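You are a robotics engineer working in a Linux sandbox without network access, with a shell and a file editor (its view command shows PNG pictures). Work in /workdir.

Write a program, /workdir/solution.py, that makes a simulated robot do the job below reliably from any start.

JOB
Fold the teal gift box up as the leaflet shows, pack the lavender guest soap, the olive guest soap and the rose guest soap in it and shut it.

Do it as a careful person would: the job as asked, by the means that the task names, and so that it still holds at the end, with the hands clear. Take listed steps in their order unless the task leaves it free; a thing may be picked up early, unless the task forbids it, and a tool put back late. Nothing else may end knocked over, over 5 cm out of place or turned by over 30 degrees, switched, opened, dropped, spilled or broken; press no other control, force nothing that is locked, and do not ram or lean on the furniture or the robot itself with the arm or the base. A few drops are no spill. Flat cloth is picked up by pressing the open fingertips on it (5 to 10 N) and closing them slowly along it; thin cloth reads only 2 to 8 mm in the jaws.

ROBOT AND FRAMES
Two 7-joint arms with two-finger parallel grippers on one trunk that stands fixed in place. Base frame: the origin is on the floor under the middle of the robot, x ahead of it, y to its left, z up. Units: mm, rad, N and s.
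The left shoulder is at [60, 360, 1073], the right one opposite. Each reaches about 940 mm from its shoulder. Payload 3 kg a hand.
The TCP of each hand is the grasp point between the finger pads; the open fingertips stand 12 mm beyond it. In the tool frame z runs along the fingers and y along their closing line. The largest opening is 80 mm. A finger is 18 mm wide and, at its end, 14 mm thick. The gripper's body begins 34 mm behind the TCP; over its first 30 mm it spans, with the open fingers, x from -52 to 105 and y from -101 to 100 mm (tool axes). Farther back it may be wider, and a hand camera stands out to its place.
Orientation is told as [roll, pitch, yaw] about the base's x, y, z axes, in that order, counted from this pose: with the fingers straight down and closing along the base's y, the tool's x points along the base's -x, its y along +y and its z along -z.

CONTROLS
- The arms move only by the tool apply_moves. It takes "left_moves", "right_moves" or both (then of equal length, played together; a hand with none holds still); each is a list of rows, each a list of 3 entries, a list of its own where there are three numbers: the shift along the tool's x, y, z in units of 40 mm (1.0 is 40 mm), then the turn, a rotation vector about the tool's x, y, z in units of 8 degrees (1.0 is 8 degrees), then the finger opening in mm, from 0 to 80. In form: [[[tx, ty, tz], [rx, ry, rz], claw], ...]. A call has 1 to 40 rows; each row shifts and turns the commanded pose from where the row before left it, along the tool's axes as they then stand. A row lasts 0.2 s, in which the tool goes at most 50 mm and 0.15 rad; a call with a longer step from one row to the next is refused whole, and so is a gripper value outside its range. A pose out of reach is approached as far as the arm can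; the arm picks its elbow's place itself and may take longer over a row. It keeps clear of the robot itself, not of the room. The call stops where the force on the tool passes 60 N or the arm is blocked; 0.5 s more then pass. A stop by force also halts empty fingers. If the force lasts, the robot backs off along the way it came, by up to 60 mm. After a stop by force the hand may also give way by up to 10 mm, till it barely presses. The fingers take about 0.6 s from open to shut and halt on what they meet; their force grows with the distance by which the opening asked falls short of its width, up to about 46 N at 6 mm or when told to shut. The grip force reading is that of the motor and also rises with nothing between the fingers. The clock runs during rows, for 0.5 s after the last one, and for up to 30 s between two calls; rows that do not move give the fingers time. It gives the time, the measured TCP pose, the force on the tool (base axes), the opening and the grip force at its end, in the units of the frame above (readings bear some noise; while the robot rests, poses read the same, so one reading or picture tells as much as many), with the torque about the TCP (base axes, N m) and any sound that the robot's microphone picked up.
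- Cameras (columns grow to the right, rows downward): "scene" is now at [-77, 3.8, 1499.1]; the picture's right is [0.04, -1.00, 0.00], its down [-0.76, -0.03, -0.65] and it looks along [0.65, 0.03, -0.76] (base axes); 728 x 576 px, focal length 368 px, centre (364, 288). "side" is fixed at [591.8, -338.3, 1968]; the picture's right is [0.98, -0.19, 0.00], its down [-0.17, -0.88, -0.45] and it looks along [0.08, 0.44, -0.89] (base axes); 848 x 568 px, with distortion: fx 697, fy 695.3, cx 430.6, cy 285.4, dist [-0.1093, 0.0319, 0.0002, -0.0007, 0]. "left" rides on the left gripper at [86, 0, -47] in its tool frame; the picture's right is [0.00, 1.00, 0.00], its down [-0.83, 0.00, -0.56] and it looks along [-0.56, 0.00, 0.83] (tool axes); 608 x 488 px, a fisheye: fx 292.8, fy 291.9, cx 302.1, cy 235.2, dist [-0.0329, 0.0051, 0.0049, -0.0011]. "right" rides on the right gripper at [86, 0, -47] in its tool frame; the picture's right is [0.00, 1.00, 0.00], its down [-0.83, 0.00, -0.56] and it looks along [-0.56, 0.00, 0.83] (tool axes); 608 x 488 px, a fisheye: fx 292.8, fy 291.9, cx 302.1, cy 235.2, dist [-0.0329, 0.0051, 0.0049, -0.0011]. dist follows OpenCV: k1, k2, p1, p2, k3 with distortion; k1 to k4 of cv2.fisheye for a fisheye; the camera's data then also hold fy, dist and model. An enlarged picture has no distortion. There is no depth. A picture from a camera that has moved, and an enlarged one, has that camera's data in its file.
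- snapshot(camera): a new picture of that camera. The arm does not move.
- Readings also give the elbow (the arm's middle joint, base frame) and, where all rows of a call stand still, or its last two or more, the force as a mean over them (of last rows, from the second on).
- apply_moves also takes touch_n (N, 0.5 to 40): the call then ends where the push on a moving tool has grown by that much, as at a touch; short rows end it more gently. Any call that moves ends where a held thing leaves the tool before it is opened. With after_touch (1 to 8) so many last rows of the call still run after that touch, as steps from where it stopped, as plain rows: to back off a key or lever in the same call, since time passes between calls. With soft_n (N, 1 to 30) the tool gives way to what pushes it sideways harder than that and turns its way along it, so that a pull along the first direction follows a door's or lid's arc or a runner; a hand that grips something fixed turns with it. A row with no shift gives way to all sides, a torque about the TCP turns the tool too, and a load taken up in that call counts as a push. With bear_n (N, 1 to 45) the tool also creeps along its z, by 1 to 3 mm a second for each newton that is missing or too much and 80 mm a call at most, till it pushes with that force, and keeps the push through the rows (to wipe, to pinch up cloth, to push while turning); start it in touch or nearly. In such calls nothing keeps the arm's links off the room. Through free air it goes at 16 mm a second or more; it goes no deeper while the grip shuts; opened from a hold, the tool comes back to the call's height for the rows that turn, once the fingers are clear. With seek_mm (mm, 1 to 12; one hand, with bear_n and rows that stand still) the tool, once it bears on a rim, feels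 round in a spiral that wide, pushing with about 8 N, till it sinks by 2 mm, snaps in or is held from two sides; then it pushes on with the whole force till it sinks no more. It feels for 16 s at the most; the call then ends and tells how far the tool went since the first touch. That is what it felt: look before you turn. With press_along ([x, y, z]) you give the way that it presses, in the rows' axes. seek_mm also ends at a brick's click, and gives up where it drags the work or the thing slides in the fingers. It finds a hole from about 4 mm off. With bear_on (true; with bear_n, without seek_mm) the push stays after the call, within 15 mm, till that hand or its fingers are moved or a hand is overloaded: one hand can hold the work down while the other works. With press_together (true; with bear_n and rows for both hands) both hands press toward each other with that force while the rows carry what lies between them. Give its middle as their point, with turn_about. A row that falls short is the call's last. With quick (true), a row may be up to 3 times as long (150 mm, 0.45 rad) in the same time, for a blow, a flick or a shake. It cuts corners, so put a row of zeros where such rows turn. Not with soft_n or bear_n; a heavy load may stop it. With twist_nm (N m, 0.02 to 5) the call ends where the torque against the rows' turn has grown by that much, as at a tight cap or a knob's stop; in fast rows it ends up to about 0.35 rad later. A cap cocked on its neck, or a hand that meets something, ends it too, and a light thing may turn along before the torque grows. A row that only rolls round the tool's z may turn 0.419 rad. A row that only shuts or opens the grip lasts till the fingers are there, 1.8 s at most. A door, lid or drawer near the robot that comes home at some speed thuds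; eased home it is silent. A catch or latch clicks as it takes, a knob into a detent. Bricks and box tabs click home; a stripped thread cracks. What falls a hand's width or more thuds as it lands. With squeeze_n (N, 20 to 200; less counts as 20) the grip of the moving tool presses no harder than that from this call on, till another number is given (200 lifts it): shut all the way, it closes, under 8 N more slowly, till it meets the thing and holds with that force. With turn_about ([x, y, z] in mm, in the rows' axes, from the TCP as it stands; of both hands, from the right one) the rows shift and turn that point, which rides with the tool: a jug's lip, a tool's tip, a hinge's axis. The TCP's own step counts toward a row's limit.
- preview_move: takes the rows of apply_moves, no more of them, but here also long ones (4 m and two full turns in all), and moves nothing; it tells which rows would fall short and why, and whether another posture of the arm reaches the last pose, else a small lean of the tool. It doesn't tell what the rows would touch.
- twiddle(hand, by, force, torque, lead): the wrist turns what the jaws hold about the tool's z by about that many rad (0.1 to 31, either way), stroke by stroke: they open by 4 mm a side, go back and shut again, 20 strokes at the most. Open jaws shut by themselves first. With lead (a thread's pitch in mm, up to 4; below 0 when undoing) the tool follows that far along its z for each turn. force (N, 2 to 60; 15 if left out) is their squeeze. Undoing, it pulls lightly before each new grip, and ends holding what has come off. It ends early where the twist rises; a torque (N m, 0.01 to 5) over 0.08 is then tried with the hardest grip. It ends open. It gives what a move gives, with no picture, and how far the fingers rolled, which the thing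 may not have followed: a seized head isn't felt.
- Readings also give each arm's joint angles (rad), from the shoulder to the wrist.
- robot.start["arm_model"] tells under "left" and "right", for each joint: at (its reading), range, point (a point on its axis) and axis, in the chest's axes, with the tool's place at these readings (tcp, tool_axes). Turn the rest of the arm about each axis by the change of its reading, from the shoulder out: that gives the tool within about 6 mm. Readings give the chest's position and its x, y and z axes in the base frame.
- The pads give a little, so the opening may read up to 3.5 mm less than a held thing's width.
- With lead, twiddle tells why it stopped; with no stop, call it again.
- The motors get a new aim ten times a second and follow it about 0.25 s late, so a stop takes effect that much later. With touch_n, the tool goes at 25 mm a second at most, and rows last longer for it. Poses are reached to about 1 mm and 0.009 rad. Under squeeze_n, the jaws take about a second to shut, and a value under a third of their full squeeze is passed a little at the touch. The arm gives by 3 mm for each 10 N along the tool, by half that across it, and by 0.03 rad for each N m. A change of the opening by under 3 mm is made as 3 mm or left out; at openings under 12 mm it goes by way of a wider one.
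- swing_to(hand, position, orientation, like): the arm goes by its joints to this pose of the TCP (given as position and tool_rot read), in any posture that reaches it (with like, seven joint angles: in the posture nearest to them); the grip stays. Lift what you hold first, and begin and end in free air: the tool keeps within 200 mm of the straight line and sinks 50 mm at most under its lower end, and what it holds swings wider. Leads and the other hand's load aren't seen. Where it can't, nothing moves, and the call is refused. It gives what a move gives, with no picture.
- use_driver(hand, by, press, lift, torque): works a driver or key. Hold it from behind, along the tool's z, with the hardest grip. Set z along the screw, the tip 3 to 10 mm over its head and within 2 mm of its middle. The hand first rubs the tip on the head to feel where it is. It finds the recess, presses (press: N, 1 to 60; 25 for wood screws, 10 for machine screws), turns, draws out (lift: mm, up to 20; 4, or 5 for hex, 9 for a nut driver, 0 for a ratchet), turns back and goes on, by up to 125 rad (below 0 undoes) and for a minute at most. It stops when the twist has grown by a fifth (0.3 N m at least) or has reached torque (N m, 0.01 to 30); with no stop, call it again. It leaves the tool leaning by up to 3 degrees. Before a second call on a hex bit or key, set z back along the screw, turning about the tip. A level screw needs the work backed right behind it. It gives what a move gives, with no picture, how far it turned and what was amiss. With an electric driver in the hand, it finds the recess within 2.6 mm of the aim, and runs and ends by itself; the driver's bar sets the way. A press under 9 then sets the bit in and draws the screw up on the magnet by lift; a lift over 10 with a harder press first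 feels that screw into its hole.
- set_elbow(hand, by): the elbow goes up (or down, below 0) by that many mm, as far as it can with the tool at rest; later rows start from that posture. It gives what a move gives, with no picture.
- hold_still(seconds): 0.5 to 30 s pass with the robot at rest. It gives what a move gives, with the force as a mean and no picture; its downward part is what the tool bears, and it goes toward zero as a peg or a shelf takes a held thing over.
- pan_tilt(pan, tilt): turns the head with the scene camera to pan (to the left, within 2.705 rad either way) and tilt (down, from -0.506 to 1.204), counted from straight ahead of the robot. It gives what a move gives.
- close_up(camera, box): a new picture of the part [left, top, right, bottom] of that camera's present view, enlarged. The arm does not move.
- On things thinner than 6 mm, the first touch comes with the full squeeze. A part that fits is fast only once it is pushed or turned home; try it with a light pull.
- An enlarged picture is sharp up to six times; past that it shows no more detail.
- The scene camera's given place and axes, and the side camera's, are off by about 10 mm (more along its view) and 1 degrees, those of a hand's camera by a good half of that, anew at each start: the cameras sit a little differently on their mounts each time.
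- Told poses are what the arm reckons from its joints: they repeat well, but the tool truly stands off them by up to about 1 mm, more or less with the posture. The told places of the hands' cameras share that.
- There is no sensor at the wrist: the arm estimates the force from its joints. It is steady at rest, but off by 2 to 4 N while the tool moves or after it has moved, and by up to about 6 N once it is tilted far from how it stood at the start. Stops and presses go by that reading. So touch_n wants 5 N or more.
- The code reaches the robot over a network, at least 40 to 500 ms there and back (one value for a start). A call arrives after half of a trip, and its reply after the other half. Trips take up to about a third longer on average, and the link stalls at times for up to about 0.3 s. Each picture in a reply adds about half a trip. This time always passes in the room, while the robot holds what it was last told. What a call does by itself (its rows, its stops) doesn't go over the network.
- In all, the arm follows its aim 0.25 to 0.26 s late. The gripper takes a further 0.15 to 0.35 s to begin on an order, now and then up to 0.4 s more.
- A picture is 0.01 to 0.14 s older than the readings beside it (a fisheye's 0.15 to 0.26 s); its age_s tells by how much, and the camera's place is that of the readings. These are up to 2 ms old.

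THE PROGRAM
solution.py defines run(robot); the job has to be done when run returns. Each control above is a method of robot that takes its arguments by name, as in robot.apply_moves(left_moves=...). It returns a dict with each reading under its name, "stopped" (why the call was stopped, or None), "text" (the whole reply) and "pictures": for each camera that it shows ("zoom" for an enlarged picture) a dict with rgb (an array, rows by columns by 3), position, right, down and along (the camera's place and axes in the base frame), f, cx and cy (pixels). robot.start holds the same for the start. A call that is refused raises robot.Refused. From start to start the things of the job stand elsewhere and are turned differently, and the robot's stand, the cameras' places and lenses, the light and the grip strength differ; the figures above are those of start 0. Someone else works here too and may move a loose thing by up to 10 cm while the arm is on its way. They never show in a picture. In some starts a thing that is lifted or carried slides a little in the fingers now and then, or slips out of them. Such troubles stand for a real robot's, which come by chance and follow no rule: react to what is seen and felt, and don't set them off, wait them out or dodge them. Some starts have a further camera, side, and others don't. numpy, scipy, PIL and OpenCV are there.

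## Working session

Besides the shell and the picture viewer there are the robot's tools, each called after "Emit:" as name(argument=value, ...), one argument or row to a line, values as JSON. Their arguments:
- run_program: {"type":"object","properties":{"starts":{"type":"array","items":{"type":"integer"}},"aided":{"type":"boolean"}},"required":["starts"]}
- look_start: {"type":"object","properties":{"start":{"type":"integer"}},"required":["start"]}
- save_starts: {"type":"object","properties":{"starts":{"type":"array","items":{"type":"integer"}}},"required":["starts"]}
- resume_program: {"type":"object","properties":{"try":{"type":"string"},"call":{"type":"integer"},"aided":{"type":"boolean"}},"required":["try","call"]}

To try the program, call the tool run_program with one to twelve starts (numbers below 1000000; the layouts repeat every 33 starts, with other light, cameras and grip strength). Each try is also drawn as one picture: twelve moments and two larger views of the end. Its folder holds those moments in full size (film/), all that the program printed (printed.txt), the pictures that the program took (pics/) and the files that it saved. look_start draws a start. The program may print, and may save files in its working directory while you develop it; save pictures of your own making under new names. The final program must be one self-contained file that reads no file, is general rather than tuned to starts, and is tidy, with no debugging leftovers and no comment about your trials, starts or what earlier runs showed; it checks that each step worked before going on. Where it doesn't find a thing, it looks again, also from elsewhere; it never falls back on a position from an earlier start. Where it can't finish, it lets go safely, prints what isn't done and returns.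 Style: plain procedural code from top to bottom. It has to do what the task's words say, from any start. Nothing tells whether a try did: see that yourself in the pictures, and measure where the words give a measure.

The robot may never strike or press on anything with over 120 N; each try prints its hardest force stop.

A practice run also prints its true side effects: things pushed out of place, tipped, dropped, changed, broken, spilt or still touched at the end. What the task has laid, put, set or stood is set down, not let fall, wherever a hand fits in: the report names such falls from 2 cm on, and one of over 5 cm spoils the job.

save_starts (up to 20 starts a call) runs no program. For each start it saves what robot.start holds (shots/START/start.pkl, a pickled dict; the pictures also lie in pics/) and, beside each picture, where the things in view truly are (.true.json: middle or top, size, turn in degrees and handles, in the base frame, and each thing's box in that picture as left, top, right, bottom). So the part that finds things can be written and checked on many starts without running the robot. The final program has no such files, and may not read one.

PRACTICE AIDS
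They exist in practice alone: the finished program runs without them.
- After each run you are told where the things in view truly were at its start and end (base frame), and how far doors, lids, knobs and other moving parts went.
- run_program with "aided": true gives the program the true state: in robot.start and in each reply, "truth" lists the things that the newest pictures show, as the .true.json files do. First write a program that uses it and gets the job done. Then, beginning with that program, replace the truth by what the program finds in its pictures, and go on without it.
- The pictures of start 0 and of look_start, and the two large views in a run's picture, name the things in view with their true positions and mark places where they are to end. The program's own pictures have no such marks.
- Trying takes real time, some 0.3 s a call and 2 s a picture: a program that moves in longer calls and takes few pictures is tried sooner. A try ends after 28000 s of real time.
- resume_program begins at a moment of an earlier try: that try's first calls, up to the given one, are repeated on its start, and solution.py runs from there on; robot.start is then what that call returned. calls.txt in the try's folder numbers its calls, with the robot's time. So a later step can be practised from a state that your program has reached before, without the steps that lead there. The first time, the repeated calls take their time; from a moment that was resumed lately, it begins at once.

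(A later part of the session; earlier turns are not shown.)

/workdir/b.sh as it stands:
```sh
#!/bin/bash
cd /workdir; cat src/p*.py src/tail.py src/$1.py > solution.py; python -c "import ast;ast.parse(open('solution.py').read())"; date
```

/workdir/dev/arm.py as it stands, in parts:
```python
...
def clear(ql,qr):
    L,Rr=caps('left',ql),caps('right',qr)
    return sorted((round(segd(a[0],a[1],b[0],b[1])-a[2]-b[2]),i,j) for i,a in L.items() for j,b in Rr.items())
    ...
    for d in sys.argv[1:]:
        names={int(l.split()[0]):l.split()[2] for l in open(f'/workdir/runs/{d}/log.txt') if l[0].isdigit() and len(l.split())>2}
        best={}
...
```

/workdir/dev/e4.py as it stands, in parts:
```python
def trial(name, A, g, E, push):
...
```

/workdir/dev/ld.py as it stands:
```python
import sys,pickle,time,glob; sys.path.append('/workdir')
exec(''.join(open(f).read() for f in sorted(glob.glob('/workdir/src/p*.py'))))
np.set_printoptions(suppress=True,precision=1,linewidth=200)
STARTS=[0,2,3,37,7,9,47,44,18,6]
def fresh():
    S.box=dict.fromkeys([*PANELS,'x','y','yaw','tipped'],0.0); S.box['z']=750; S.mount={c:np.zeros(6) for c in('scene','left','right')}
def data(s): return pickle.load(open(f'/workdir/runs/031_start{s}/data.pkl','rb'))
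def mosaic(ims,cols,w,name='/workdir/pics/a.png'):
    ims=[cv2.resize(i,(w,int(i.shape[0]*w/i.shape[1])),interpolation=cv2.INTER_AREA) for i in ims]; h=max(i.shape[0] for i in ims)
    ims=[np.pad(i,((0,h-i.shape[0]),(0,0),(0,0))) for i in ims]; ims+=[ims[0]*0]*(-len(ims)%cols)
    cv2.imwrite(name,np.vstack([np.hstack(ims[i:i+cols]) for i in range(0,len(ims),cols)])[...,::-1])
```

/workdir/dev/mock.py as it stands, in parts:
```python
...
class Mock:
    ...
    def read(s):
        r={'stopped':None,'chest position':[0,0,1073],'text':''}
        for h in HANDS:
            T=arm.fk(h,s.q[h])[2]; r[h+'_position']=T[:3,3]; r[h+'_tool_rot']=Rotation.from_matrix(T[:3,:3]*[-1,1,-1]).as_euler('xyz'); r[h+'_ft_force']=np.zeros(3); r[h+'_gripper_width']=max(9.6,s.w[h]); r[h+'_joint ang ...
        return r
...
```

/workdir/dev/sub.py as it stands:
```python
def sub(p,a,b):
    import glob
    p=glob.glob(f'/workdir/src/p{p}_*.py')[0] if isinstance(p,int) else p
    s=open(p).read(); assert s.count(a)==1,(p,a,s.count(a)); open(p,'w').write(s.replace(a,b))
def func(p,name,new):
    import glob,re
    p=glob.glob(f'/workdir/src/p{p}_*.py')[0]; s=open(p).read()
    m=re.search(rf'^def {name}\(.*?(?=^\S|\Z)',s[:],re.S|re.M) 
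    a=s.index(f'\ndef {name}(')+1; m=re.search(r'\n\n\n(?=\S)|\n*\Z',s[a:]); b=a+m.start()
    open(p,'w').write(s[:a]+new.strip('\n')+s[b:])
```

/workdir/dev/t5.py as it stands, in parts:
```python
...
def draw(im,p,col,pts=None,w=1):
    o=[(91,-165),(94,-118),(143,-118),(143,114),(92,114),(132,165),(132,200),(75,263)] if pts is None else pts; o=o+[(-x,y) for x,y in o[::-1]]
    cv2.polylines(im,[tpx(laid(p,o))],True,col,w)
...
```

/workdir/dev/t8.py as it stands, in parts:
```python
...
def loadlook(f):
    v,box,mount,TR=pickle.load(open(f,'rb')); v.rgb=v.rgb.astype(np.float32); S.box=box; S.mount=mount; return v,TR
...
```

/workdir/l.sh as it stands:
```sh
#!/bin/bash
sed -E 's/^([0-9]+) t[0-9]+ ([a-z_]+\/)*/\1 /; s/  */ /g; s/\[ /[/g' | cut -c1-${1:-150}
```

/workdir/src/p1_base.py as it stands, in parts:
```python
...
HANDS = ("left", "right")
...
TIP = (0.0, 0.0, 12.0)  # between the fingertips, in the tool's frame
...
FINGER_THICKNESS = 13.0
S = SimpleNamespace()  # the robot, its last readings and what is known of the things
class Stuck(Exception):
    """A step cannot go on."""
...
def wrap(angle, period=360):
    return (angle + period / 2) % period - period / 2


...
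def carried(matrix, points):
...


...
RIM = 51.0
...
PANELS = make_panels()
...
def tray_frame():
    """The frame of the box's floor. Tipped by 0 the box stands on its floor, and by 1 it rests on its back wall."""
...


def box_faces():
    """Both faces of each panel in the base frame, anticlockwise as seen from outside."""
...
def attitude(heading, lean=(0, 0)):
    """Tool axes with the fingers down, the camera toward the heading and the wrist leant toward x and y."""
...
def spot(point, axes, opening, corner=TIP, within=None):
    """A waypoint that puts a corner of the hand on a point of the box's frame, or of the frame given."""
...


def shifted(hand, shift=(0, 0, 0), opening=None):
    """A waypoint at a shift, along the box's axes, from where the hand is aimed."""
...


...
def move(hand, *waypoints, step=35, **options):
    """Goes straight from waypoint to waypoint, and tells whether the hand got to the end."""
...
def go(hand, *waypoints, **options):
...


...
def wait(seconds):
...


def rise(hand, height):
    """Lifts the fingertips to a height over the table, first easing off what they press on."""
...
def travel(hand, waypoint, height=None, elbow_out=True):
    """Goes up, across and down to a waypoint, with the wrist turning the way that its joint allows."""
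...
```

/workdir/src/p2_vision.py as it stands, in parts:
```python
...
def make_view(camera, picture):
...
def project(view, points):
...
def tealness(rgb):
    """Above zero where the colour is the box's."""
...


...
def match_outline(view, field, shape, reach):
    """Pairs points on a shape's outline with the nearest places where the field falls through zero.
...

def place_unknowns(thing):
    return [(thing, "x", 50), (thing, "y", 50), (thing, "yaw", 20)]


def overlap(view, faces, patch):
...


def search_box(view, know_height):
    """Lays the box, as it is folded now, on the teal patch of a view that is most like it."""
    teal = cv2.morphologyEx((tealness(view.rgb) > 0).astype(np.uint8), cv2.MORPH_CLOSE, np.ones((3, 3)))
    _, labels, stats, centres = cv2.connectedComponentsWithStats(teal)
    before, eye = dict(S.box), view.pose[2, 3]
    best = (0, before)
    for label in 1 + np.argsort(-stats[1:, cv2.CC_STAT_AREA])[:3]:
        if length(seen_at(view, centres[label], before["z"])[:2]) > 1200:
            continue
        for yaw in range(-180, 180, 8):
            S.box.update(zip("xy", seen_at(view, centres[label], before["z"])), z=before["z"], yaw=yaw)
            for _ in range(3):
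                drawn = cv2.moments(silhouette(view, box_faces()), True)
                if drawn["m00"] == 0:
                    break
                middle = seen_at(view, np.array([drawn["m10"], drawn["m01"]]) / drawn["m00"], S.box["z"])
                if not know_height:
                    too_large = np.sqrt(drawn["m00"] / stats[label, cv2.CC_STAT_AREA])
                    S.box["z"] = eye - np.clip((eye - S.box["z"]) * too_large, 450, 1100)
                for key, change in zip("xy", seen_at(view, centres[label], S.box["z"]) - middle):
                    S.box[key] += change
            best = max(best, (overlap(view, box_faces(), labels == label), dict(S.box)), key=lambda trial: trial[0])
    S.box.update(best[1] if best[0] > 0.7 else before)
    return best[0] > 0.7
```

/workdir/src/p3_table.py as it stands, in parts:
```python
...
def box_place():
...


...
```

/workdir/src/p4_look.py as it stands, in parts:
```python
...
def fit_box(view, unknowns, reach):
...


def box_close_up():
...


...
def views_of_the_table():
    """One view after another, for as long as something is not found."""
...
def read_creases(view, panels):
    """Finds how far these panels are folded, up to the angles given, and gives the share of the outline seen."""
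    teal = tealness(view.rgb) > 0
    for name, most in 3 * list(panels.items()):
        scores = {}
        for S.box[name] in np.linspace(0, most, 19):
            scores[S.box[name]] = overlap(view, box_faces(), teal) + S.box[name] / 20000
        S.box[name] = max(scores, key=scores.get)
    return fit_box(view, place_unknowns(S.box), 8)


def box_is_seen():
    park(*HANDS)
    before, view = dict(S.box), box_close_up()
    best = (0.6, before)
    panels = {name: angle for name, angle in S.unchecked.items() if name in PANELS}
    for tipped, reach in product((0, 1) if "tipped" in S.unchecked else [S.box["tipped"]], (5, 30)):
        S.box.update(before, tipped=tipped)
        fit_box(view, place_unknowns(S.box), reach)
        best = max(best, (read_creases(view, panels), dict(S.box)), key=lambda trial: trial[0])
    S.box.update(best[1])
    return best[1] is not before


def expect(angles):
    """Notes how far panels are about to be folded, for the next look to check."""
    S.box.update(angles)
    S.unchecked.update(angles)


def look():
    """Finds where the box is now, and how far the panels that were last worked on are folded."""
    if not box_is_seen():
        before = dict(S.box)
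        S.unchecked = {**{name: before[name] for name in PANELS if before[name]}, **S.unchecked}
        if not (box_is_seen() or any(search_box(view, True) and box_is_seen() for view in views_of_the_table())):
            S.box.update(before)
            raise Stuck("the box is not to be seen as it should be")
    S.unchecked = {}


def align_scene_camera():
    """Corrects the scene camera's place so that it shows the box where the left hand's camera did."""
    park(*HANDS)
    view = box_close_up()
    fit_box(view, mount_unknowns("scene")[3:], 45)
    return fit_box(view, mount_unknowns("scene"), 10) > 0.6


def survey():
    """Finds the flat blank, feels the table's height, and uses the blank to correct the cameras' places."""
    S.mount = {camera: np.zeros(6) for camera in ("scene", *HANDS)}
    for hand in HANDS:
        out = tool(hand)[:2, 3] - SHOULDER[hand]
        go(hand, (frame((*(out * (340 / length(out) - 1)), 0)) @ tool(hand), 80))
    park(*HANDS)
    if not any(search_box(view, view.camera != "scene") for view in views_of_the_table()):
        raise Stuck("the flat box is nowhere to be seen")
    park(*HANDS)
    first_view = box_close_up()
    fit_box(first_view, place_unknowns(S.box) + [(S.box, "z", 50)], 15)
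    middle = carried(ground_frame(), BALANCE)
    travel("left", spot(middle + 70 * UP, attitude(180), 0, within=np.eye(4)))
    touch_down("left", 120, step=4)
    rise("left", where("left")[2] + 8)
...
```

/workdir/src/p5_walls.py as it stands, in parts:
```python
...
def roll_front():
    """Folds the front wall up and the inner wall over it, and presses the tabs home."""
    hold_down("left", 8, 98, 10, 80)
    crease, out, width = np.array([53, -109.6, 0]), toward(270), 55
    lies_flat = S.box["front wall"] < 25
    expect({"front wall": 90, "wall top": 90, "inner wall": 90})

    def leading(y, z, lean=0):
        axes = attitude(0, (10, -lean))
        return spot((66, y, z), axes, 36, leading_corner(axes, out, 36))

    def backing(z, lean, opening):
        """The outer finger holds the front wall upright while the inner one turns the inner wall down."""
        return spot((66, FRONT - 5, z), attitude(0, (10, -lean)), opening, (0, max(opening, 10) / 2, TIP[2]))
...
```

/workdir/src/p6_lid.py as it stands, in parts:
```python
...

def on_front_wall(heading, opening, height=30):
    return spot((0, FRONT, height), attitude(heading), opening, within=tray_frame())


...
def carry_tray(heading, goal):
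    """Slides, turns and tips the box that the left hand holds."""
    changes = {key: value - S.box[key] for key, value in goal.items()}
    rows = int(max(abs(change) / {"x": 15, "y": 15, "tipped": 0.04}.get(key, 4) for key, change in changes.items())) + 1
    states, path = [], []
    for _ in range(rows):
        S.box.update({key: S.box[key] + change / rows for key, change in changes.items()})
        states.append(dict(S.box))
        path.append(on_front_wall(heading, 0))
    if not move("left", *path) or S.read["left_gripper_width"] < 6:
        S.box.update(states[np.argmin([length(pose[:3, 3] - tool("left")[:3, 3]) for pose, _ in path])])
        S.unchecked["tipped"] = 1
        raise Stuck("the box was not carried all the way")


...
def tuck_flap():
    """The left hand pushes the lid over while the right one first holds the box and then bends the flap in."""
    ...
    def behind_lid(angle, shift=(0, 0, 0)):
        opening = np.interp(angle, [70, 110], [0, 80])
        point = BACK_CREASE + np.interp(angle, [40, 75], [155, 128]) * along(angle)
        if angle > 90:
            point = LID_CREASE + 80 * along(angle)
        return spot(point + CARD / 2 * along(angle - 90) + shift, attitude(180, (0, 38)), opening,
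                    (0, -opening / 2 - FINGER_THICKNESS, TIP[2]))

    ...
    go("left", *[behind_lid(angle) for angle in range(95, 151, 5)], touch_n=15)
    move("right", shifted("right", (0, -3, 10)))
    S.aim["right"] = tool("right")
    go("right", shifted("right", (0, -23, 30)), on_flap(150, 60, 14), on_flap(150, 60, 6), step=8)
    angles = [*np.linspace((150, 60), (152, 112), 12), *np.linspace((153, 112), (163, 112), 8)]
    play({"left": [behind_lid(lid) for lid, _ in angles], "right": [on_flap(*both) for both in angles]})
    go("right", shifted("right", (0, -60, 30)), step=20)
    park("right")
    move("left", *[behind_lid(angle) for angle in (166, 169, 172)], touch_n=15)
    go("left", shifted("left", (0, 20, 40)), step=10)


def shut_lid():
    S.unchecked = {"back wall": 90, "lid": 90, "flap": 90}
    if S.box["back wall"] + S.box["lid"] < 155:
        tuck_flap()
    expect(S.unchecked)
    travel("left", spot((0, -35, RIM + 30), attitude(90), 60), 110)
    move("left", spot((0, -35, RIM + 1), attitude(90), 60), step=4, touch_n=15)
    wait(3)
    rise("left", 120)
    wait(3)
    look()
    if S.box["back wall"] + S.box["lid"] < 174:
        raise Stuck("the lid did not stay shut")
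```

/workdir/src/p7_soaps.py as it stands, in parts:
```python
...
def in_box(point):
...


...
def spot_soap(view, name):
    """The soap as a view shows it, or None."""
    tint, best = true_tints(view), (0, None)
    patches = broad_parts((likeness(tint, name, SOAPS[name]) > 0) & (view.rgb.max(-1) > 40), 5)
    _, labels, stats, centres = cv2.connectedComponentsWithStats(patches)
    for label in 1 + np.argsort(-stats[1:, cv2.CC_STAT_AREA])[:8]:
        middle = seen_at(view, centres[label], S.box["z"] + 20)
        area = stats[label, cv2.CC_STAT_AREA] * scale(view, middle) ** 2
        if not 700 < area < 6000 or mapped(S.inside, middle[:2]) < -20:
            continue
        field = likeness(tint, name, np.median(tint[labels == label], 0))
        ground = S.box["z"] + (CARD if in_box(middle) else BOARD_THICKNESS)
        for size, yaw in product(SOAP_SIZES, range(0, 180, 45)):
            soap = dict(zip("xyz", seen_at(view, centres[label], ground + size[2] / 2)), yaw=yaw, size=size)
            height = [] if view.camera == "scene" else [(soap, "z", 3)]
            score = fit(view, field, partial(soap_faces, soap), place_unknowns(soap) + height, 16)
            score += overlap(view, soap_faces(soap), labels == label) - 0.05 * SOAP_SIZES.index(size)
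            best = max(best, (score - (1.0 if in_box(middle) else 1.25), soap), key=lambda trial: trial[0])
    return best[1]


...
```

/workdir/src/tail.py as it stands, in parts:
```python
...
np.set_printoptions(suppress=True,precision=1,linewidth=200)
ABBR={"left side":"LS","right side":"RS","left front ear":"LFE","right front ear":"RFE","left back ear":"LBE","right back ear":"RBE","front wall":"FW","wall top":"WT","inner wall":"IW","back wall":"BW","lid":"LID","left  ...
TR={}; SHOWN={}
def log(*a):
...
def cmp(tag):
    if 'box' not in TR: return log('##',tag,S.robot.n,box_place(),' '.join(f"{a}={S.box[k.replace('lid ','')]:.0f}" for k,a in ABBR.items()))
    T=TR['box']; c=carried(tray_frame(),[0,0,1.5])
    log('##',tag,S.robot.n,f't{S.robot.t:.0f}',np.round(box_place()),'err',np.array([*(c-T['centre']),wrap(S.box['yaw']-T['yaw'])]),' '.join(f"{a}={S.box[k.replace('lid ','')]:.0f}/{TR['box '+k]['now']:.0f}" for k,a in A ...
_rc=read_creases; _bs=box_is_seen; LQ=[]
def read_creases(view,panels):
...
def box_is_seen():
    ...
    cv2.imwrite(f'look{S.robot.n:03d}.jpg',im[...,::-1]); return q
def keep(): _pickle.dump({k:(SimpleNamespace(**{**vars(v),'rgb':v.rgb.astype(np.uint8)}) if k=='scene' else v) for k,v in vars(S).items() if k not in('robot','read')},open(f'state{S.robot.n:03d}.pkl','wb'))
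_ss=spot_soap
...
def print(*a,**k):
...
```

```bash
cd /workdir; grep -E 'lay_soap|PRINT|## look|take_soap/grip' runs/048_start47/log.txt | ./l.sh 150
```

```text
## look 0.76/0.78 tip-0 350 t824 [612. -17. -4.] err [1.2 2. -0.1 1.4] 
367 grip R [-37.4 -350.7 17. ] F [-1 2 -1] g59.1
368 lay_soap R [-38. -351.1 46.4] F [-2 1 -1] g59.1 lave=(562,-361,791,-68,0)
369 rise R [-38. -350.3 71.1] F [-1 0 -1] g59.1 lave=(562,-361,815,-68,0)
370 travel R [31. 2.2 68.1] F [0 1 -1] g59.1 RW=99 lave=(654,-13,812,-67,0)
371 travel R [30.3 6.2 68.5] F [-2 1 0] g59.1 LID=0 lave=(654,-14,812,-93,0)
372 lay_soap R [30.4 7.5 10.3] F [1 1 2] g59.1 lave=(654,-13,754,-94,0)
373 grip R [30.4 7.5 10.3] F [1 1 2] g65.2
374 lay_soap R [30.6 7.4 30.4] F [-1 1 -2] g65.2
375 grip R [30.5 7.4 30.2] F [-1 1 -2] g45.0
376 rise R [30.6 7.5 84.4] F [-1 3 0] g45.0
## look 0.74/0.82 tip-0 380 t867 [611. -21. -5.] err [0.3 -2. -0.1 0.5] BW=40/40 LW=93/101
391 grip R [45.3 -312.4 15.9] F [-1 2 0] g59.1
392 lay_soap R [45.3 -312.7 45.8] F [-1 1 -1] g59.1 oliv=(631,-338,791,-71,0)
393 rise R [45.1 -312.7 71.7] F [0 1 -1] g59.1 oliv=(630,-338,817,-71,0)
394 travel R [1. 5.6 67.3] F [-1 1 -1] g59.1 oliv=(612,-17,807,-71,2)
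395 travel R [0.2 6.9 68.5] F [0 1 -1] g59.1 oliv=(611,-15,809,-95,2)
396 lay_soap R [0.9 8.2 14.5] F [-1 1 6] g59.1 oliv=(612,-14,755,-94,2)
397 grip R [1.1 8.2 14.6] F [-1 1 0] g65.0 oliv=(612,-16,754,-95,0)
398 lay_soap R [0.2 7. 30.5] F [0 1 1] g65.0
399 grip R [0.2 7. 30.5] F [0 1 1] g45.0
400 rise R [0.4 8.2 85.2] F [-1 1 0] g45.0
## look 0.80/0.78 tip-0 404 t909 [611. -21. -5.] err [0.4 -1.1 -0.1 0.5] BW=40/40 LW=93/101
415 grip R [121.2 -280.5 16.9] F [-2 0 1] g59.1 rose=(698,-315,761,-74,0)
416 lay_soap R [121. -280.7 47.1] F [0 2 -1] g59.1 rose=(698,-315,792,-74,0)
417 rise R [121.1 -280.5 70.7] F [-1 2 0] g59.1 rose=(698,-315,815,-74,0)
418 travel R [-32.4 10.1 69.4] F [-2 0 0] g59.1 rose=(569,-13,814,-74,0)
419 travel R [-29.4 6.4 68.1] F [0 1 2] g59.1 rose=(571,-12,813,-95,0)
420 lay_soap R [-29.1 6.5 9.7] F [-1 1 2] g59.1 rose=(571,-12,754,-95,0)
421 grip R [-29.3 6.7 9.7] F [-2 1 0] g65.2 box=(611,-21,742,-4,0)
422 lay_soap R [-29.2 7. 29.4] F [0 1 1] g65.2
423 grip R [-29.1 7. 29.3] F [0 1 1] g45.0
424 rise R [-29.3 6.5 84.4] F [-1 1 0] g45.0
## look 0.89/0.82 tip-0 428 t948 [611. -22. -4.] err [-0.1 -1.5 -0.1 -0.2] BW=40/40 LW=93/101
## PRINT The box is folded, packed and shut.
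```

```bash
cd /workdir && cat dev/t8.py; python - <<'F'
exec(open('dev/sub.py').read())
func(4,'look','''
def box_is_found():
    """Looks for a box that is not as expected: with other creases changed, elsewhere, or only half folded."""
    before = dict(S.box)
    half_folded = {name: angle / 2 for name, angle in S.unchecked.items() if name in PANELS}
    S.unchecked = {**{name: before[name] for name in PANELS if before[name]}, **S.unchecked}
    if box_is_seen():
        return True
    for view in views_of_the_table():
        for shape in (before, {**before, **half_folded}):
            S.box.update(shape)
            if search_box(view, True) and box_is_seen():
                return True
        S.box.update(before)
    return False


def look():
    """Finds where the box is now, and how far the panels that were last worked on are folded."""
    if not (box_is_seen() or box_is_found()):
        raise Stuck("the box is not to be seen as it should be")
    S.unchecked = {}
''')
sub(6,'''attitude(180, (0, 38)), opening,
                    (0, -opening / 2 - FINGER_THICKNESS, TIP[2]))''','''attitude(180, (0, lean)), opening,
                    (0, -opening / 2 - FINGER_THICKNESS, TIP[2]))''')
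sub(6,'''        opening = np.interp(angle, [70, 110], [0, 80])
''','''        opening, lean = np.interp(angle, [70, 110], [0, 80]), np.interp(angle, [163, 178], [38, 25])
''')
sub(6,'''    move("left", *[behind_lid(angle) for angle in (166, 169, 172)], touch_n=15)
    go("left", shifted("left", (0, 20, 40)), step=10)
''','''    move("left", *[behind_lid(angle) for angle in range(166, 179, 3)], touch_n=15)
    wait(6)
    go("left", shifted("left", (0, 15, 25)), shifted("left", (0, 130, 35)), step=8)
''')
func(6,'shut_lid','''
def lid_angle():
    return S.box["back wall"] + S.box["lid"]


def shut_lid():
    """Shuts the lid, or presses it down if its flap is in already, and sees that it stays down."""
    S.unchecked = {"back wall": 90, "lid": 90, "flap": 90}
    if lid_angle() < 160:
        tuck_flap()
    else:
        travel("left", spot((0, -35, RIM + 45), attitude(90), 60))
        move("left", spot((0, -35, RIM + 1), attitude(90), 60), step=4, touch_n=15)
        wait(6)
    expect(S.unchecked)
    rise("left", 200)
    wait(3)
    look()
    if lid_angle() < 174:
        raise Stuck("the lid did not stay shut")
''')
sub(6,'''    for _ in range(rows):
        S.box.update({key: S.box[key] + change / rows for key, change in changes.items()})
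''','''    for left_to_go in np.linspace(1, 0, rows + 1)[1:]:
        S.box.update({key: goal[key] - left_to_go * change for key, change in changes.items()})
''')
F
tail -c 200 src/p6_lid.py | cat -A | tail -3
```

```text
exec(open('ld.py').read())
def loadlook(f):
    v,box,mount,TR=pickle.load(open(f,'rb')); v.rgb=v.rgb.astype(np.float32); S.box=box; S.mount=mount; return v,TR
def draw(v,faces=None):
    im=v.rgb.astype(np.uint8).copy()
    for f in faces or box_faces(): cv2.polylines(im,[np.round(project(v,f)).astype(np.int32)],True,(255,255,0))
    return im
if __name__=='__main__':
    v,TR=loadlook('/workdir/runs/037_start7/look239.pkl')
    print(S.box); print(TR['box'])
    T=TR['box']
    S.box.update({'front wall':90,'tipped':42,'yaw':110})
    c=carried(tray_frame(),[0,0,1.5]); S.box['x']+=T['centre'][0]-c[0]; S.box['y']+=T['centre'][1]-c[1]
    print(box_place()); a=draw(v)
    S.box['tipped']=44
    print(fit_box(v,place_unknowns(S.box),30),box_place())
    print(read_creases(v,['tipped']),box_place(),S.box['tipped'])
    mosaic([a,draw(v)],2,600)
    look()$
    if lid_angle() < 174:$
        raise Stuck("the lid did not stay shut")$
```

```bash
cd /workdir && python - <<'F'
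exec(open('dev/sub.py').read())
func(6,'lid_angle','''
def lid_angle():
    return S.box["back wall"] + S.box["lid"]


def check_lid(least):
    expect(SHUT)
    rise("left", 200)
    wait(3)
    look()
    if lid_angle() < least:
        raise Stuck("the lid did not stay shut")
''')
func(6,'shut_lid','''
def shut_lid():
    if lid_angle() < 160:
        S.unchecked.update(SHUT)
        tuck_flap()
        check_lid(160)
    S.unchecked.update(SHUT)
    travel("left", spot((0, -35, RIM + 45), attitude(90), 60))
    move("left", spot((0, -35, RIM + 1), attitude(90), 60), step=4, touch_n=15)
    wait(4)
    check_lid(174)
''')
sub(6,'''
def on_front_wall(''','''
SHUT = {"back wall": 90, "lid": 90, "flap": 90}


def on_front_wall(''')
s=open('src/p6_lid.py').read().rstrip('\n')+'\n\n\n'; open('src/p6_lid.py','w').write(s)
s=open('src/p5_walls.py').read().rstrip('\n')+'\n\n\n'; open('src/p5_walls.py','w').write(s)
s=open('src/p7_soaps.py').read().lstrip('\n'); open('src/p7_soaps.py','w').write(s)
F
cat dev/ld.py; cat > dev/t9.py <<'F'
exec(open('t8.py').read().split("if __name__")[0])
import time,json
from PIL import Image
v,TR=loadlook('/workdir/runs/046_start0/look620.pkl')
import glob
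print(glob.glob('/workdir/runs/046_start0/pics/*')[-6:])
F
cd dev; python t9.py; ls ../runs/046_start0/pics | tail -30 | head -12
```

```text
import sys,pickle,time,glob; sys.path.append('/workdir')
exec(''.join(open(f).read() for f in sorted(glob.glob('/workdir/src/p*.py'))))
np.set_printoptions(suppress=True,precision=1,linewidth=200)
STARTS=[0,2,3,37,7,9,47,44,18,6]
def fresh():
    S.box=dict.fromkeys([*PANELS,'x','y','yaw','tipped'],0.0); S.box['z']=750; S.mount={c:np.zeros(6) for c in('scene','left','right')}
def data(s): return pickle.load(open(f'/workdir/runs/031_start{s}/data.pkl','rb'))
def mosaic(ims,cols,w,name='/workdir/pics/a.png'):
    ims=[cv2.resize(i,(w,int(i.shape[0]*w/i.shape[1])),interpolation=cv2.INTER_AREA) for i in ims]; h=max(i.shape[0] for i in ims)
    ims=[np.pad(i,((0,h-i.shape[0]),(0,0),(0,0))) for i in ims]; ims+=[ims[0]*0]*(-len(ims)%cols)
    cv2.imwrite(name,np.vstack([np.hstack(ims[i:i+cols]) for i in range(0,len(ims),cols)])[...,::-1])
['/workdir/runs/046_start0/pics/628_zoom.json', '/workdir/runs/046_start0/pics/000_right.json', '/workdir/runs/046_start0/pics/000_side.png', '/workdir/runs/046_start0/pics/125_zoom.json', '/workdir/runs/046_start0/pics/683_scene.json', '/workdir/runs/046_start0/pics/683_scene.png']
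722_left.json
722_left.png
725_zoom.json
725_zoom.png
726_zoom.json
726_zoom.png
727_scene.json
727_scene.png
731_right.json
731_right.png
737_left.json
737_left.png
```

```bash
cd /workdir/dev && cat > t9.py <<'F'
exec(open('t8.py').read().split("if __name__")[0])
import json
from PIL import Image
def pic(p):
    d=json.load(open(p+'.json')); d['rgb']=np.array(Image.open(p+'.png').convert('RGB')); return d
v,TR=loadlook('/workdir/runs/046_start0/look620.pkl')
P=pic('/workdir/runs/046_start0/pics/683_scene'); 
def park(*a): pass
def views_of_the_table(): yield S.scene
class R:
    def close_up(s,camera,box):
        l,t,r,b=box; k=728/(r-l); d=dict(P); d['rgb']=cv2.resize(P['rgb'][t:b,l:r],None,fx=k,fy=k,interpolation=cv2.INTER_CUBIC); d['f']=P['f']*k; d['cx']=(P['cx']-l)*k; d['cy']=(P['cy']-t)*k
        return {'pictures':{'zoom':d}}
S.robot=R(); S.scene=make_view('scene',P); b0=dict(S.box); T=TR['box']
for dy in (0,10,25,50,138):
    S.box=dict(b0); S.box.update(x=T['centre'][0],y=T['centre'][1]+dy); S.unchecked={}; expect(SHUT); t=time.time()
    try: look()
    except Stuck as e: print(e)
    print(dy,box_place()-[*T['centre'][:2],T['yaw']],[S.box[k] for k in SHUT],round(time.time()-t,1))
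F
python t9.py
```

```text
the box is not to be seen as it should be
0 [ 0.   0.  -0.1] [90, 90, 90] 6.9
the box is not to be seen as it should be
10 [ 0.  10.  -0.1] [90, 90, 90] 6.9
25 [-3.7 23.1 -0.9] [np.float64(70.0), np.float64(20.0), np.float64(90.0)] 5.2
50 [-6.3 40.4 -0.6] [np.float64(90.0), np.float64(5.0), np.float64(40.0)] 5.2
the box is not to be seen as it should be
138 [  0.  138.   -0.1] [90, 90, 90] 6.8
```

```bash
cd /workdir && cp src/p4_look.py /tmp/p4_old.py && python - <<'F'
exec(open('dev/sub.py').read())
func(4,'box_is_seen','''
def box_is_seen():
    """Tries the box as expected, a little out of place and half folded, and keeps what fits the picture best."""
    park(*HANDS)
    before, view = dict(S.box), box_close_up()
    best = (0.6, before)
    panels = {name: angle for name, angle in S.unchecked.items() if name in PANELS}
    stances = (0, 1) if "tipped" in S.unchecked else [S.box["tipped"]]
    for shape, tipped, reach in product(({}, half_folded()), stances, (5, 30)):
        S.box.update({**before, **shape}, tipped=tipped)
        fit_box(view, place_unknowns(S.box), reach)
        best = max(best, (read_creases(view, panels), dict(S.box)), key=lambda trial: trial[0])
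    S.box.update(best[1])
    return best[1] is not before
''')
sub(4,'''def box_is_seen():''','''def half_folded():
    return {name: angle / 2 for name, angle in S.unchecked.items() if name in PANELS}


def box_is_seen():''')
sub(4,'''    before = dict(S.box)
    half_folded = {name: angle / 2 for name, angle in S.unchecked.items() if name in PANELS}
''','''    before, sprung = dict(S.box), {**S.box, **half_folded()}
''')
sub(4,'(before, {**before, **half_folded})','(before, sprung)')
F
cd dev; cat >> t9.py <<'F'
S.box=dict(b0); S.box.update({'x':T['centre'][0],'y':T['centre'][1],'back wall':30,'lid':62,'flap':63}); v=box_close_up(); print(match_outline(v,tealness(v.rgb),box_faces,2.5)[1]); mosaic([draw(v)],1,600)
F
python t9.py
```

```text
0 [-1.3  5.4 -1.3] [np.float64(45.0), np.float64(45.0), np.float64(90.0)] 2.4
10 [-1.3  5.4 -1.3] [np.float64(45.0), np.float64(45.0), np.float64(90.0)] 2.3
25 [-1.1  5.5 -1.3] [np.float64(45.0), np.float64(45.0), np.float64(90.0)] 2.4
50 [-6.3 40.4 -0.6] [np.float64(90.0), np.float64(5.0), np.float64(40.0)] 10.2
the box is not to be seen as it should be
138 [  0.  138.   -0.1] [90, 90, 90] 12.0
0.7804154302670623
```

View /workdir/pics/a.png

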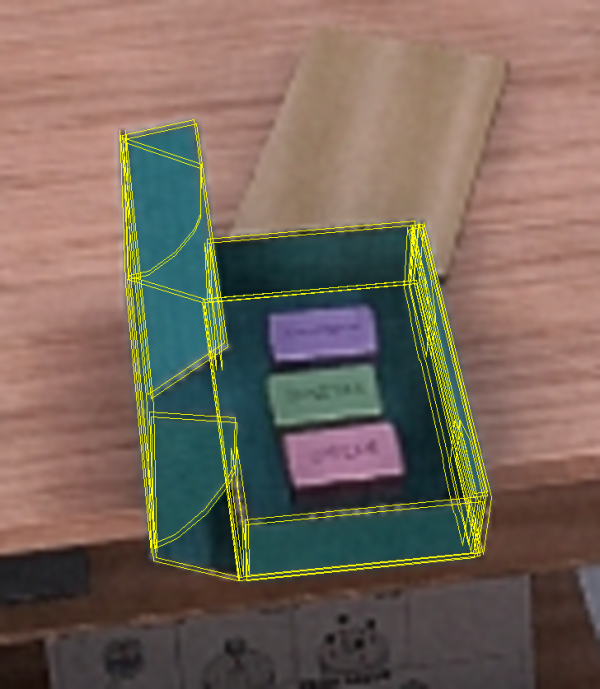

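```bash
cd /workdir && python - <<'F'
exec(open('dev/sub.py').read())
sub(2,'''    teal = cv2.morphologyEx((tealness(view.rgb) > 0).astype(np.uint8), cv2.MORPH_CLOSE, np.ones((3, 3)))
''','''    teal = cv2.morphologyEx((tealness(view.rgb) > 0).astype(np.uint8), cv2.MORPH_CLOSE, np.ones((3, 3)))
    cv2.fillPoly(teal, cv2.findContours(teal, cv2.RETR_EXTERNAL, cv2.CHAIN_APPROX_SIMPLE)[0], 1)
''')
sub(4,'''    return fit_box(view, place_unknowns(S.box), 8)
''','''    return fit_box(view, place_unknowns(S.box) + [(S.box, name, 1) for name in panels], 8)
''')
F
cd dev; python t9.py
cat > t10.py <<'F'
# regression of look() over saved looks: prior = the state after the previous look + the expected angles from this one
exec(open('t8.py').read().split("if __name__")[0])
import re
if len(sys.argv)>2: exec(open(sys.argv[2]).read())
ABBR={"left side":"LS","right side":"RS","left front ear":"LFE","right front ear":"RFE","left back ear":"LBE","right back ear":"RBE","front wall":"FW","wall top":"WT","inner wall":"IW","back wall":"BW","lid":"LID","left lid wing":"LW","right lid wing":"RW","lid flap":"FL"}
EXP=dict(LS=78,RS=78,LFE=75,RFE=75,LBE=87,RBE=87,FW=90,WT=90,IW=90,BW=42.5,LID=90,LW=98,RW=98,FL=70)
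def park(*a): pass
for d in sys.argv[1].split(','):
  for l in open(f'/workdir/runs/{d}/log.txt'):
    m=re.match(r'## look (\S+) (tip\S+ )?(\d+) ',l)
    if not m or max(map(float,m[1].split('/')))<0.6: continue
    v,TR=loadlook(f'/workdir/runs/{d}/look{int(m[3]):03d}.pkl'); box_close_up=lambda: v
    un=re.findall(r'(\w+)=',l)
    if not un or len(un)>4: continue
    S.unchecked={}; expect({k.replace('lid ',''):90 if 'LID' in un else EXP[a] for k,a in ABBR.items() if a in un})
    S.box['x']+=3; S.box['y']-=2; t=time.time(); ok=box_is_seen(); T=TR['box']; c=carried(tray_frame(),[0,0,1.5])
    print(m[3],int(ok),f"{match_outline(v,tealness(v.rgb),box_faces,2.5)[1]:.2f}",np.array([*(c-T['centre'])[:2],wrap(S.box['yaw']-T['yaw'])]),' '.join(f"{a}={S.box[k.replace('lid ','')]:.0f}/{TR['box '+k]['now']:.0f}" for k,a in ABBR.items() if a in un),f'{time.time()-t:.1f}s')
F
python t10.py 046_start3,046_start17 > /tmp/n.txt & python t10.py 046_start3,046_start17 /tmp/p4_old.py > /tmp/o.txt; wait; paste -d'|' /tmp/n.txt /tmp/o.txt | sed 's/  */ /g'
```

```text
0 [-0.4  0.6 -0.8] [np.float64(32.79887206354176), np.float64(57.5464329735027), np.float64(91.76756021940491)] 2.5
10 [-0.4  0.6 -0.9] [np.float64(32.828531390690095), np.float64(57.45776992065338), np.float64(91.87662196380249)] 2.4
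25 [-0.5  0.6 -0.2] [np.float64(35.96619375945923), np.float64(55.553979646911955), np.float64(55.87420629138004)] 2.4
50 [-6.6 40.  -0.6] [np.float64(90.1311739180292), np.float64(89.88933767658716), np.float64(-7.004324670580793)] 2.4
138 [  -5.7   38.9 -180.4] [np.float64(7.652681188253309), np.float64(96.76007120727716), np.float64(90.0)] 19.9
0.7804154302670623
80 1 0.99 [-0.6 -1.2 -0.3] LS=78/79 1.4s|80 1 0.99 [-0.6 -1.2 -0.3] LS=78/79 0.7s
105 1 0.98 [-0.1 -0.7 -0.3] RS=78/78 1.4s|105 1 0.98 [-0.1 -0.7 -0.3] RS=78/78 0.7s
137 1 1.00 [ 0.2 -0.7 -0.3] LS=76/75 LFE=75/67 LBE=87/88 2.4s|137 1 1.00 [ 0.2 -0.6 -0.3] LS=78/75 LFE=75/67 LBE=87/88 1.1s
169 1 1.00 [-0. -1.1 -0.2] RS=75/74 LFE=76/67 RFE=75/68 RBE=86/89 2.9s|169 1 1.00 [-0.1 -1.2 -0.2] RS=78/74 LFE=75/67 RFE=75/68 RBE=87/89 1.4s
237 1 0.95 [-0. -0.9 0.5] BW=41/41 1.4s|237 1 0.86 [-0.3 -0.4 0.8] BW=42/41 0.7s
274 1 0.85 [ 0.2 -1. -0.2] RW=98/101 1.4s|274 1 0.85 [ 0.4 -1. -0.2] RW=98/101 0.7s
299 1 0.83 [ 1. -0.8 -0.1] LW=98/100 1.4s|299 1 0.83 [ 1. -0.9 -0.1] LW=98/100 0.7s
325 1 0.82 [ 1. -0. 0.4] FL=69/66 1.4s|325 1 0.82 [ 1. -0.1 0.4] FL=70/66 0.7s
366 1 0.96 [ 0.4 -1.9 0.4] RBE=87/81 BW=23/24 2.0s|366 1 0.95 [ 0.3 -1.9 0.5] RBE=87/81 BW=24/24 0.9s
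388 1 0.95 [ 0.8 -1.4 0.5] RBE=87/81 BW=25/26 2.0s|388 1 0.99 [ 0.9 -1.5 0.2] RBE=87/81 BW=24/26 0.9s
410 1 0.96 [ 1.1 -1.9 -0. ] LBE=87/82 RBE=82/82 BW=25/26 2.5s|410 1 0.95 [ 0.9 -1.8 0.3] LBE=87/82 RBE=87/82 BW=26/26 1.1s
443 1 0.99 [ 0. -2.4 0.4] BW=85/87 LID=94/93 FL=90/87 2.4s|443 1 0.88 [0.3 2.2 0.4] BW=90/87 LID=90/93 FL=65/87 1.2s
113 1 1.00 [ 1.2 -0.1 0.6] LS=78/79 1.4s|113 1 1.00 [ 1.2 -0.1 0.6] LS=78/79 0.7s
138 1 0.98 [0.3 0.2 0.7] RS=78/79 1.4s|138 1 0.98 [0.3 0.2 0.7] RS=78/79 0.7s
170 1 0.97 [ 0.3 0.2 -0.3] LS=75/74 LFE=75/66 LBE=87/87 2.4s|170 1 0.98 [ 0.2 0.3 -0.3] LS=78/74 LFE=75/66 LBE=87/87 1.2s
202 1 0.98 [ 0.6 -0.1 0.7] RS=74/72 LFE=76/66 RFE=75/68 RBE=86/88 2.9s|202 1 0.98 [ 0.6 -0.1 0.7] RS=78/72 LFE=75/66 RFE=75/68 RBE=87/88 1.4s
272 1 0.96 [ 2.3 -0. 0.1] BW=39/40 1.3s|272 1 0.97 [2.1 0.8 0.4] BW=40/40 0.7s
309 1 0.96 [ 1.7 1. -0.2] RW=98/100 1.4s|309 1 0.93 [ 1.7 1. -0.2] RW=98/100 0.7s
334 1 0.92 [ 2.2 0.7 -0.2] LW=90/101 1.4s|334 1 0.93 [1.9 0.8 0.1] LW=93/101 0.7s
359 1 0.79 [3.1 1.5 0.3] FL=70/65 1.3s|359 1 0.79 [3.1 1.5 0.4] FL=70/65 0.7s
398 1 0.90 [ 2.5 -0.4 -0.1] BW=28/28 1.4s|398 1 0.94 [ 2.6 -0.3 -0.7] BW=26/28 0.7s
421 1 0.91 [ 2.5 -0.9 0.1] BW=28/28 1.4s|421 1 0.92 [ 2.5 -0.9 0.2] BW=28/28 0.7s
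445 1 0.91 [ 2.8 -0.9 0.1] BW=29/29 1.3s|445 1 0.92 [ 2.8 -0.8 -0. ] BW=28/29 0.7s
477 1 0.99 [ 1.8 -0.5 0.1] BW=85/87 LID=94/92 FL=90/87 2.4s|477 1 0.88 [ 1.6 -0.5 0.1] BW=85/87 LID=90/92 FL=90/87 1.2s
```

```bash
cd /workdir && python - <<'F'
exec(open('dev/sub.py').read())
s=open('src/p4_look.py').read()
a=s.index('def half_folded'); b=s.index('def align_scene_camera')
s=s[:a]+'''def expect(angles):
    """Notes how far panels are about to be folded, for the next look to check."""
    S.box.update(angles)
    S.unchecked.update(angles)


def half_folded():
    return {name: angle / 2 for name, angle in S.unchecked.items() if name in PANELS}


def match_box():
    """Tries the box as expected, a little out of place and half folded. Gives the best share seen and that box."""
    park(*HANDS)
    before, view, trials = dict(S.box), box_close_up(), []
    panels = {name: angle for name, angle in S.unchecked.items() if name in PANELS}
    stances = (0, 1) if "tipped" in S.unchecked else [S.box["tipped"]]
    for shape, tipped, reach in product(({}, half_folded()), stances, (5, 30)):
        S.box.update({**before, **shape}, tipped=tipped)
        fit_box(view, place_unknowns(S.box), reach)
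        trials.append((read_creases(view, panels) - 0.03 * bool(shape), dict(S.box)))
    S.box.update(before)
    return best_of(trials)


def look():
    """Finds where the box is now, and how far the panels that were last worked on are folded."""
    before, sprung = dict(S.box), {**S.box, **half_folded()}
    trials = [(0.6, None), match_box()]
    if best_of(trials)[0] < 0.72:
        S.unchecked = {**{name: before[name] for name in PANELS if before[name]}, **S.unchecked}
        trials.append(match_box())
        for view in views_of_the_table():
            for shape in (before, sprung):
                S.box.update(shape)
                trials += [match_box()] if search_box(view, True) else []
            if best_of(trials)[1]:
                break
    found = best_of(trials)[1]
    S.box.update(found or before)
    if not found:
        raise Stuck("the box is not to be seen as it should be")
    S.unchecked = {}


'''+s[b:]
open('src/p4_look.py','w').write(s)
sub(2,'''def place_unknowns(''','''def best_of(trials):
    return max(trials, key=lambda trial: trial[0])


def place_unknowns(''')
sub(2,'''best = max(best, (overlap(view, box_faces(), labels == label), dict(S.box)), key=lambda trial: trial[0])''','''best = best_of([best, (overlap(view, box_faces(), labels == label), dict(S.box))])''')
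sub(7,'''best = max(best, (score - (1.0 if in_box(middle) else 1.25), soap), key=lambda trial: trial[0])''','''best = best_of([best, (score - (1.0 if in_box(middle) else 1.25), soap)])''')
t=open('src/tail.py').read()
a=t.index('_rc=read_creases'); b=t.index('def keep()')
t=t[:a]+'''_rc=read_creases; _lk=look; LQ=[]
def read_creases(view,panels):
    q=_rc(view,panels); LQ.append((q,view)); return q
def look():
    LQ.clear(); un=dict(S.unchecked)
    try: _lk()
    finally:
        view=LQ[-1][1]; u2,S.unchecked=S.unchecked,un; cmp('look '+'/'.join(f'{max(a for a,_ in LQ[k:k+2]):.2f}' for k in range(0,min(16,len(LQ)),2))+(f" tip{S.box['tipped']:.0f}" if S.box['tipped'] else '')); S.unchecked=u2
        im=view.rgb.astype(np.uint8); _pickle.dump((SimpleNamespace(**{**vars(view),'rgb':im}),dict(S.box),S.mount,TR),open(f'look{S.robot.n:03d}.pkl','wb'))
        for f in box_faces(): cv2.polylines(im,[np.round(project(view,f)).astype(np.int32)],True,(255,255,0))
        cv2.imwrite(f'look{S.robot.n:03d}.jpg',im[...,::-1])
'''+t[b:]
open('src/tail.py','w').write(t)
F
cd dev; python t9.py; grep -n box_is_seen *.py ../src/*.py | cut -c1-100; cd ..; ./b.sh m1
```

```text
0 [-0.4 -0.  -1. ] [np.float64(32.41308249857966), np.float64(58.67186097783918), np.float64(61.38798006271592)] 2.6
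10 [ 0.1 -0.3 -1.1] [np.float64(31.608911157174827), np.float64(59.25337544092777), np.float64(63.24554363643347)] 2.6
25 [-0.5  0.6 -0.2] [np.float64(35.96619375945923), np.float64(55.553979646911955), np.float64(55.87420629138004)] 2.6
50 [ 0.5  1.2 -0.8] [np.float64(34.49072395198742), np.float64(55.76004126277284), np.float64(93.71987123226876)] 29.9
138 [ 0.5  1.2 -0.8] [np.float64(34.49072395198742), np.float64(55.76004126277284), np.float64(93.71987123226876)] 29.6
0.7804154302670623
t10.py:16:    S.box['x']+=3; S.box['y']-=2; t=time.time(); ok=box_is_seen(); T=TR['box']; c=carried(
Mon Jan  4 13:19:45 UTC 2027
```

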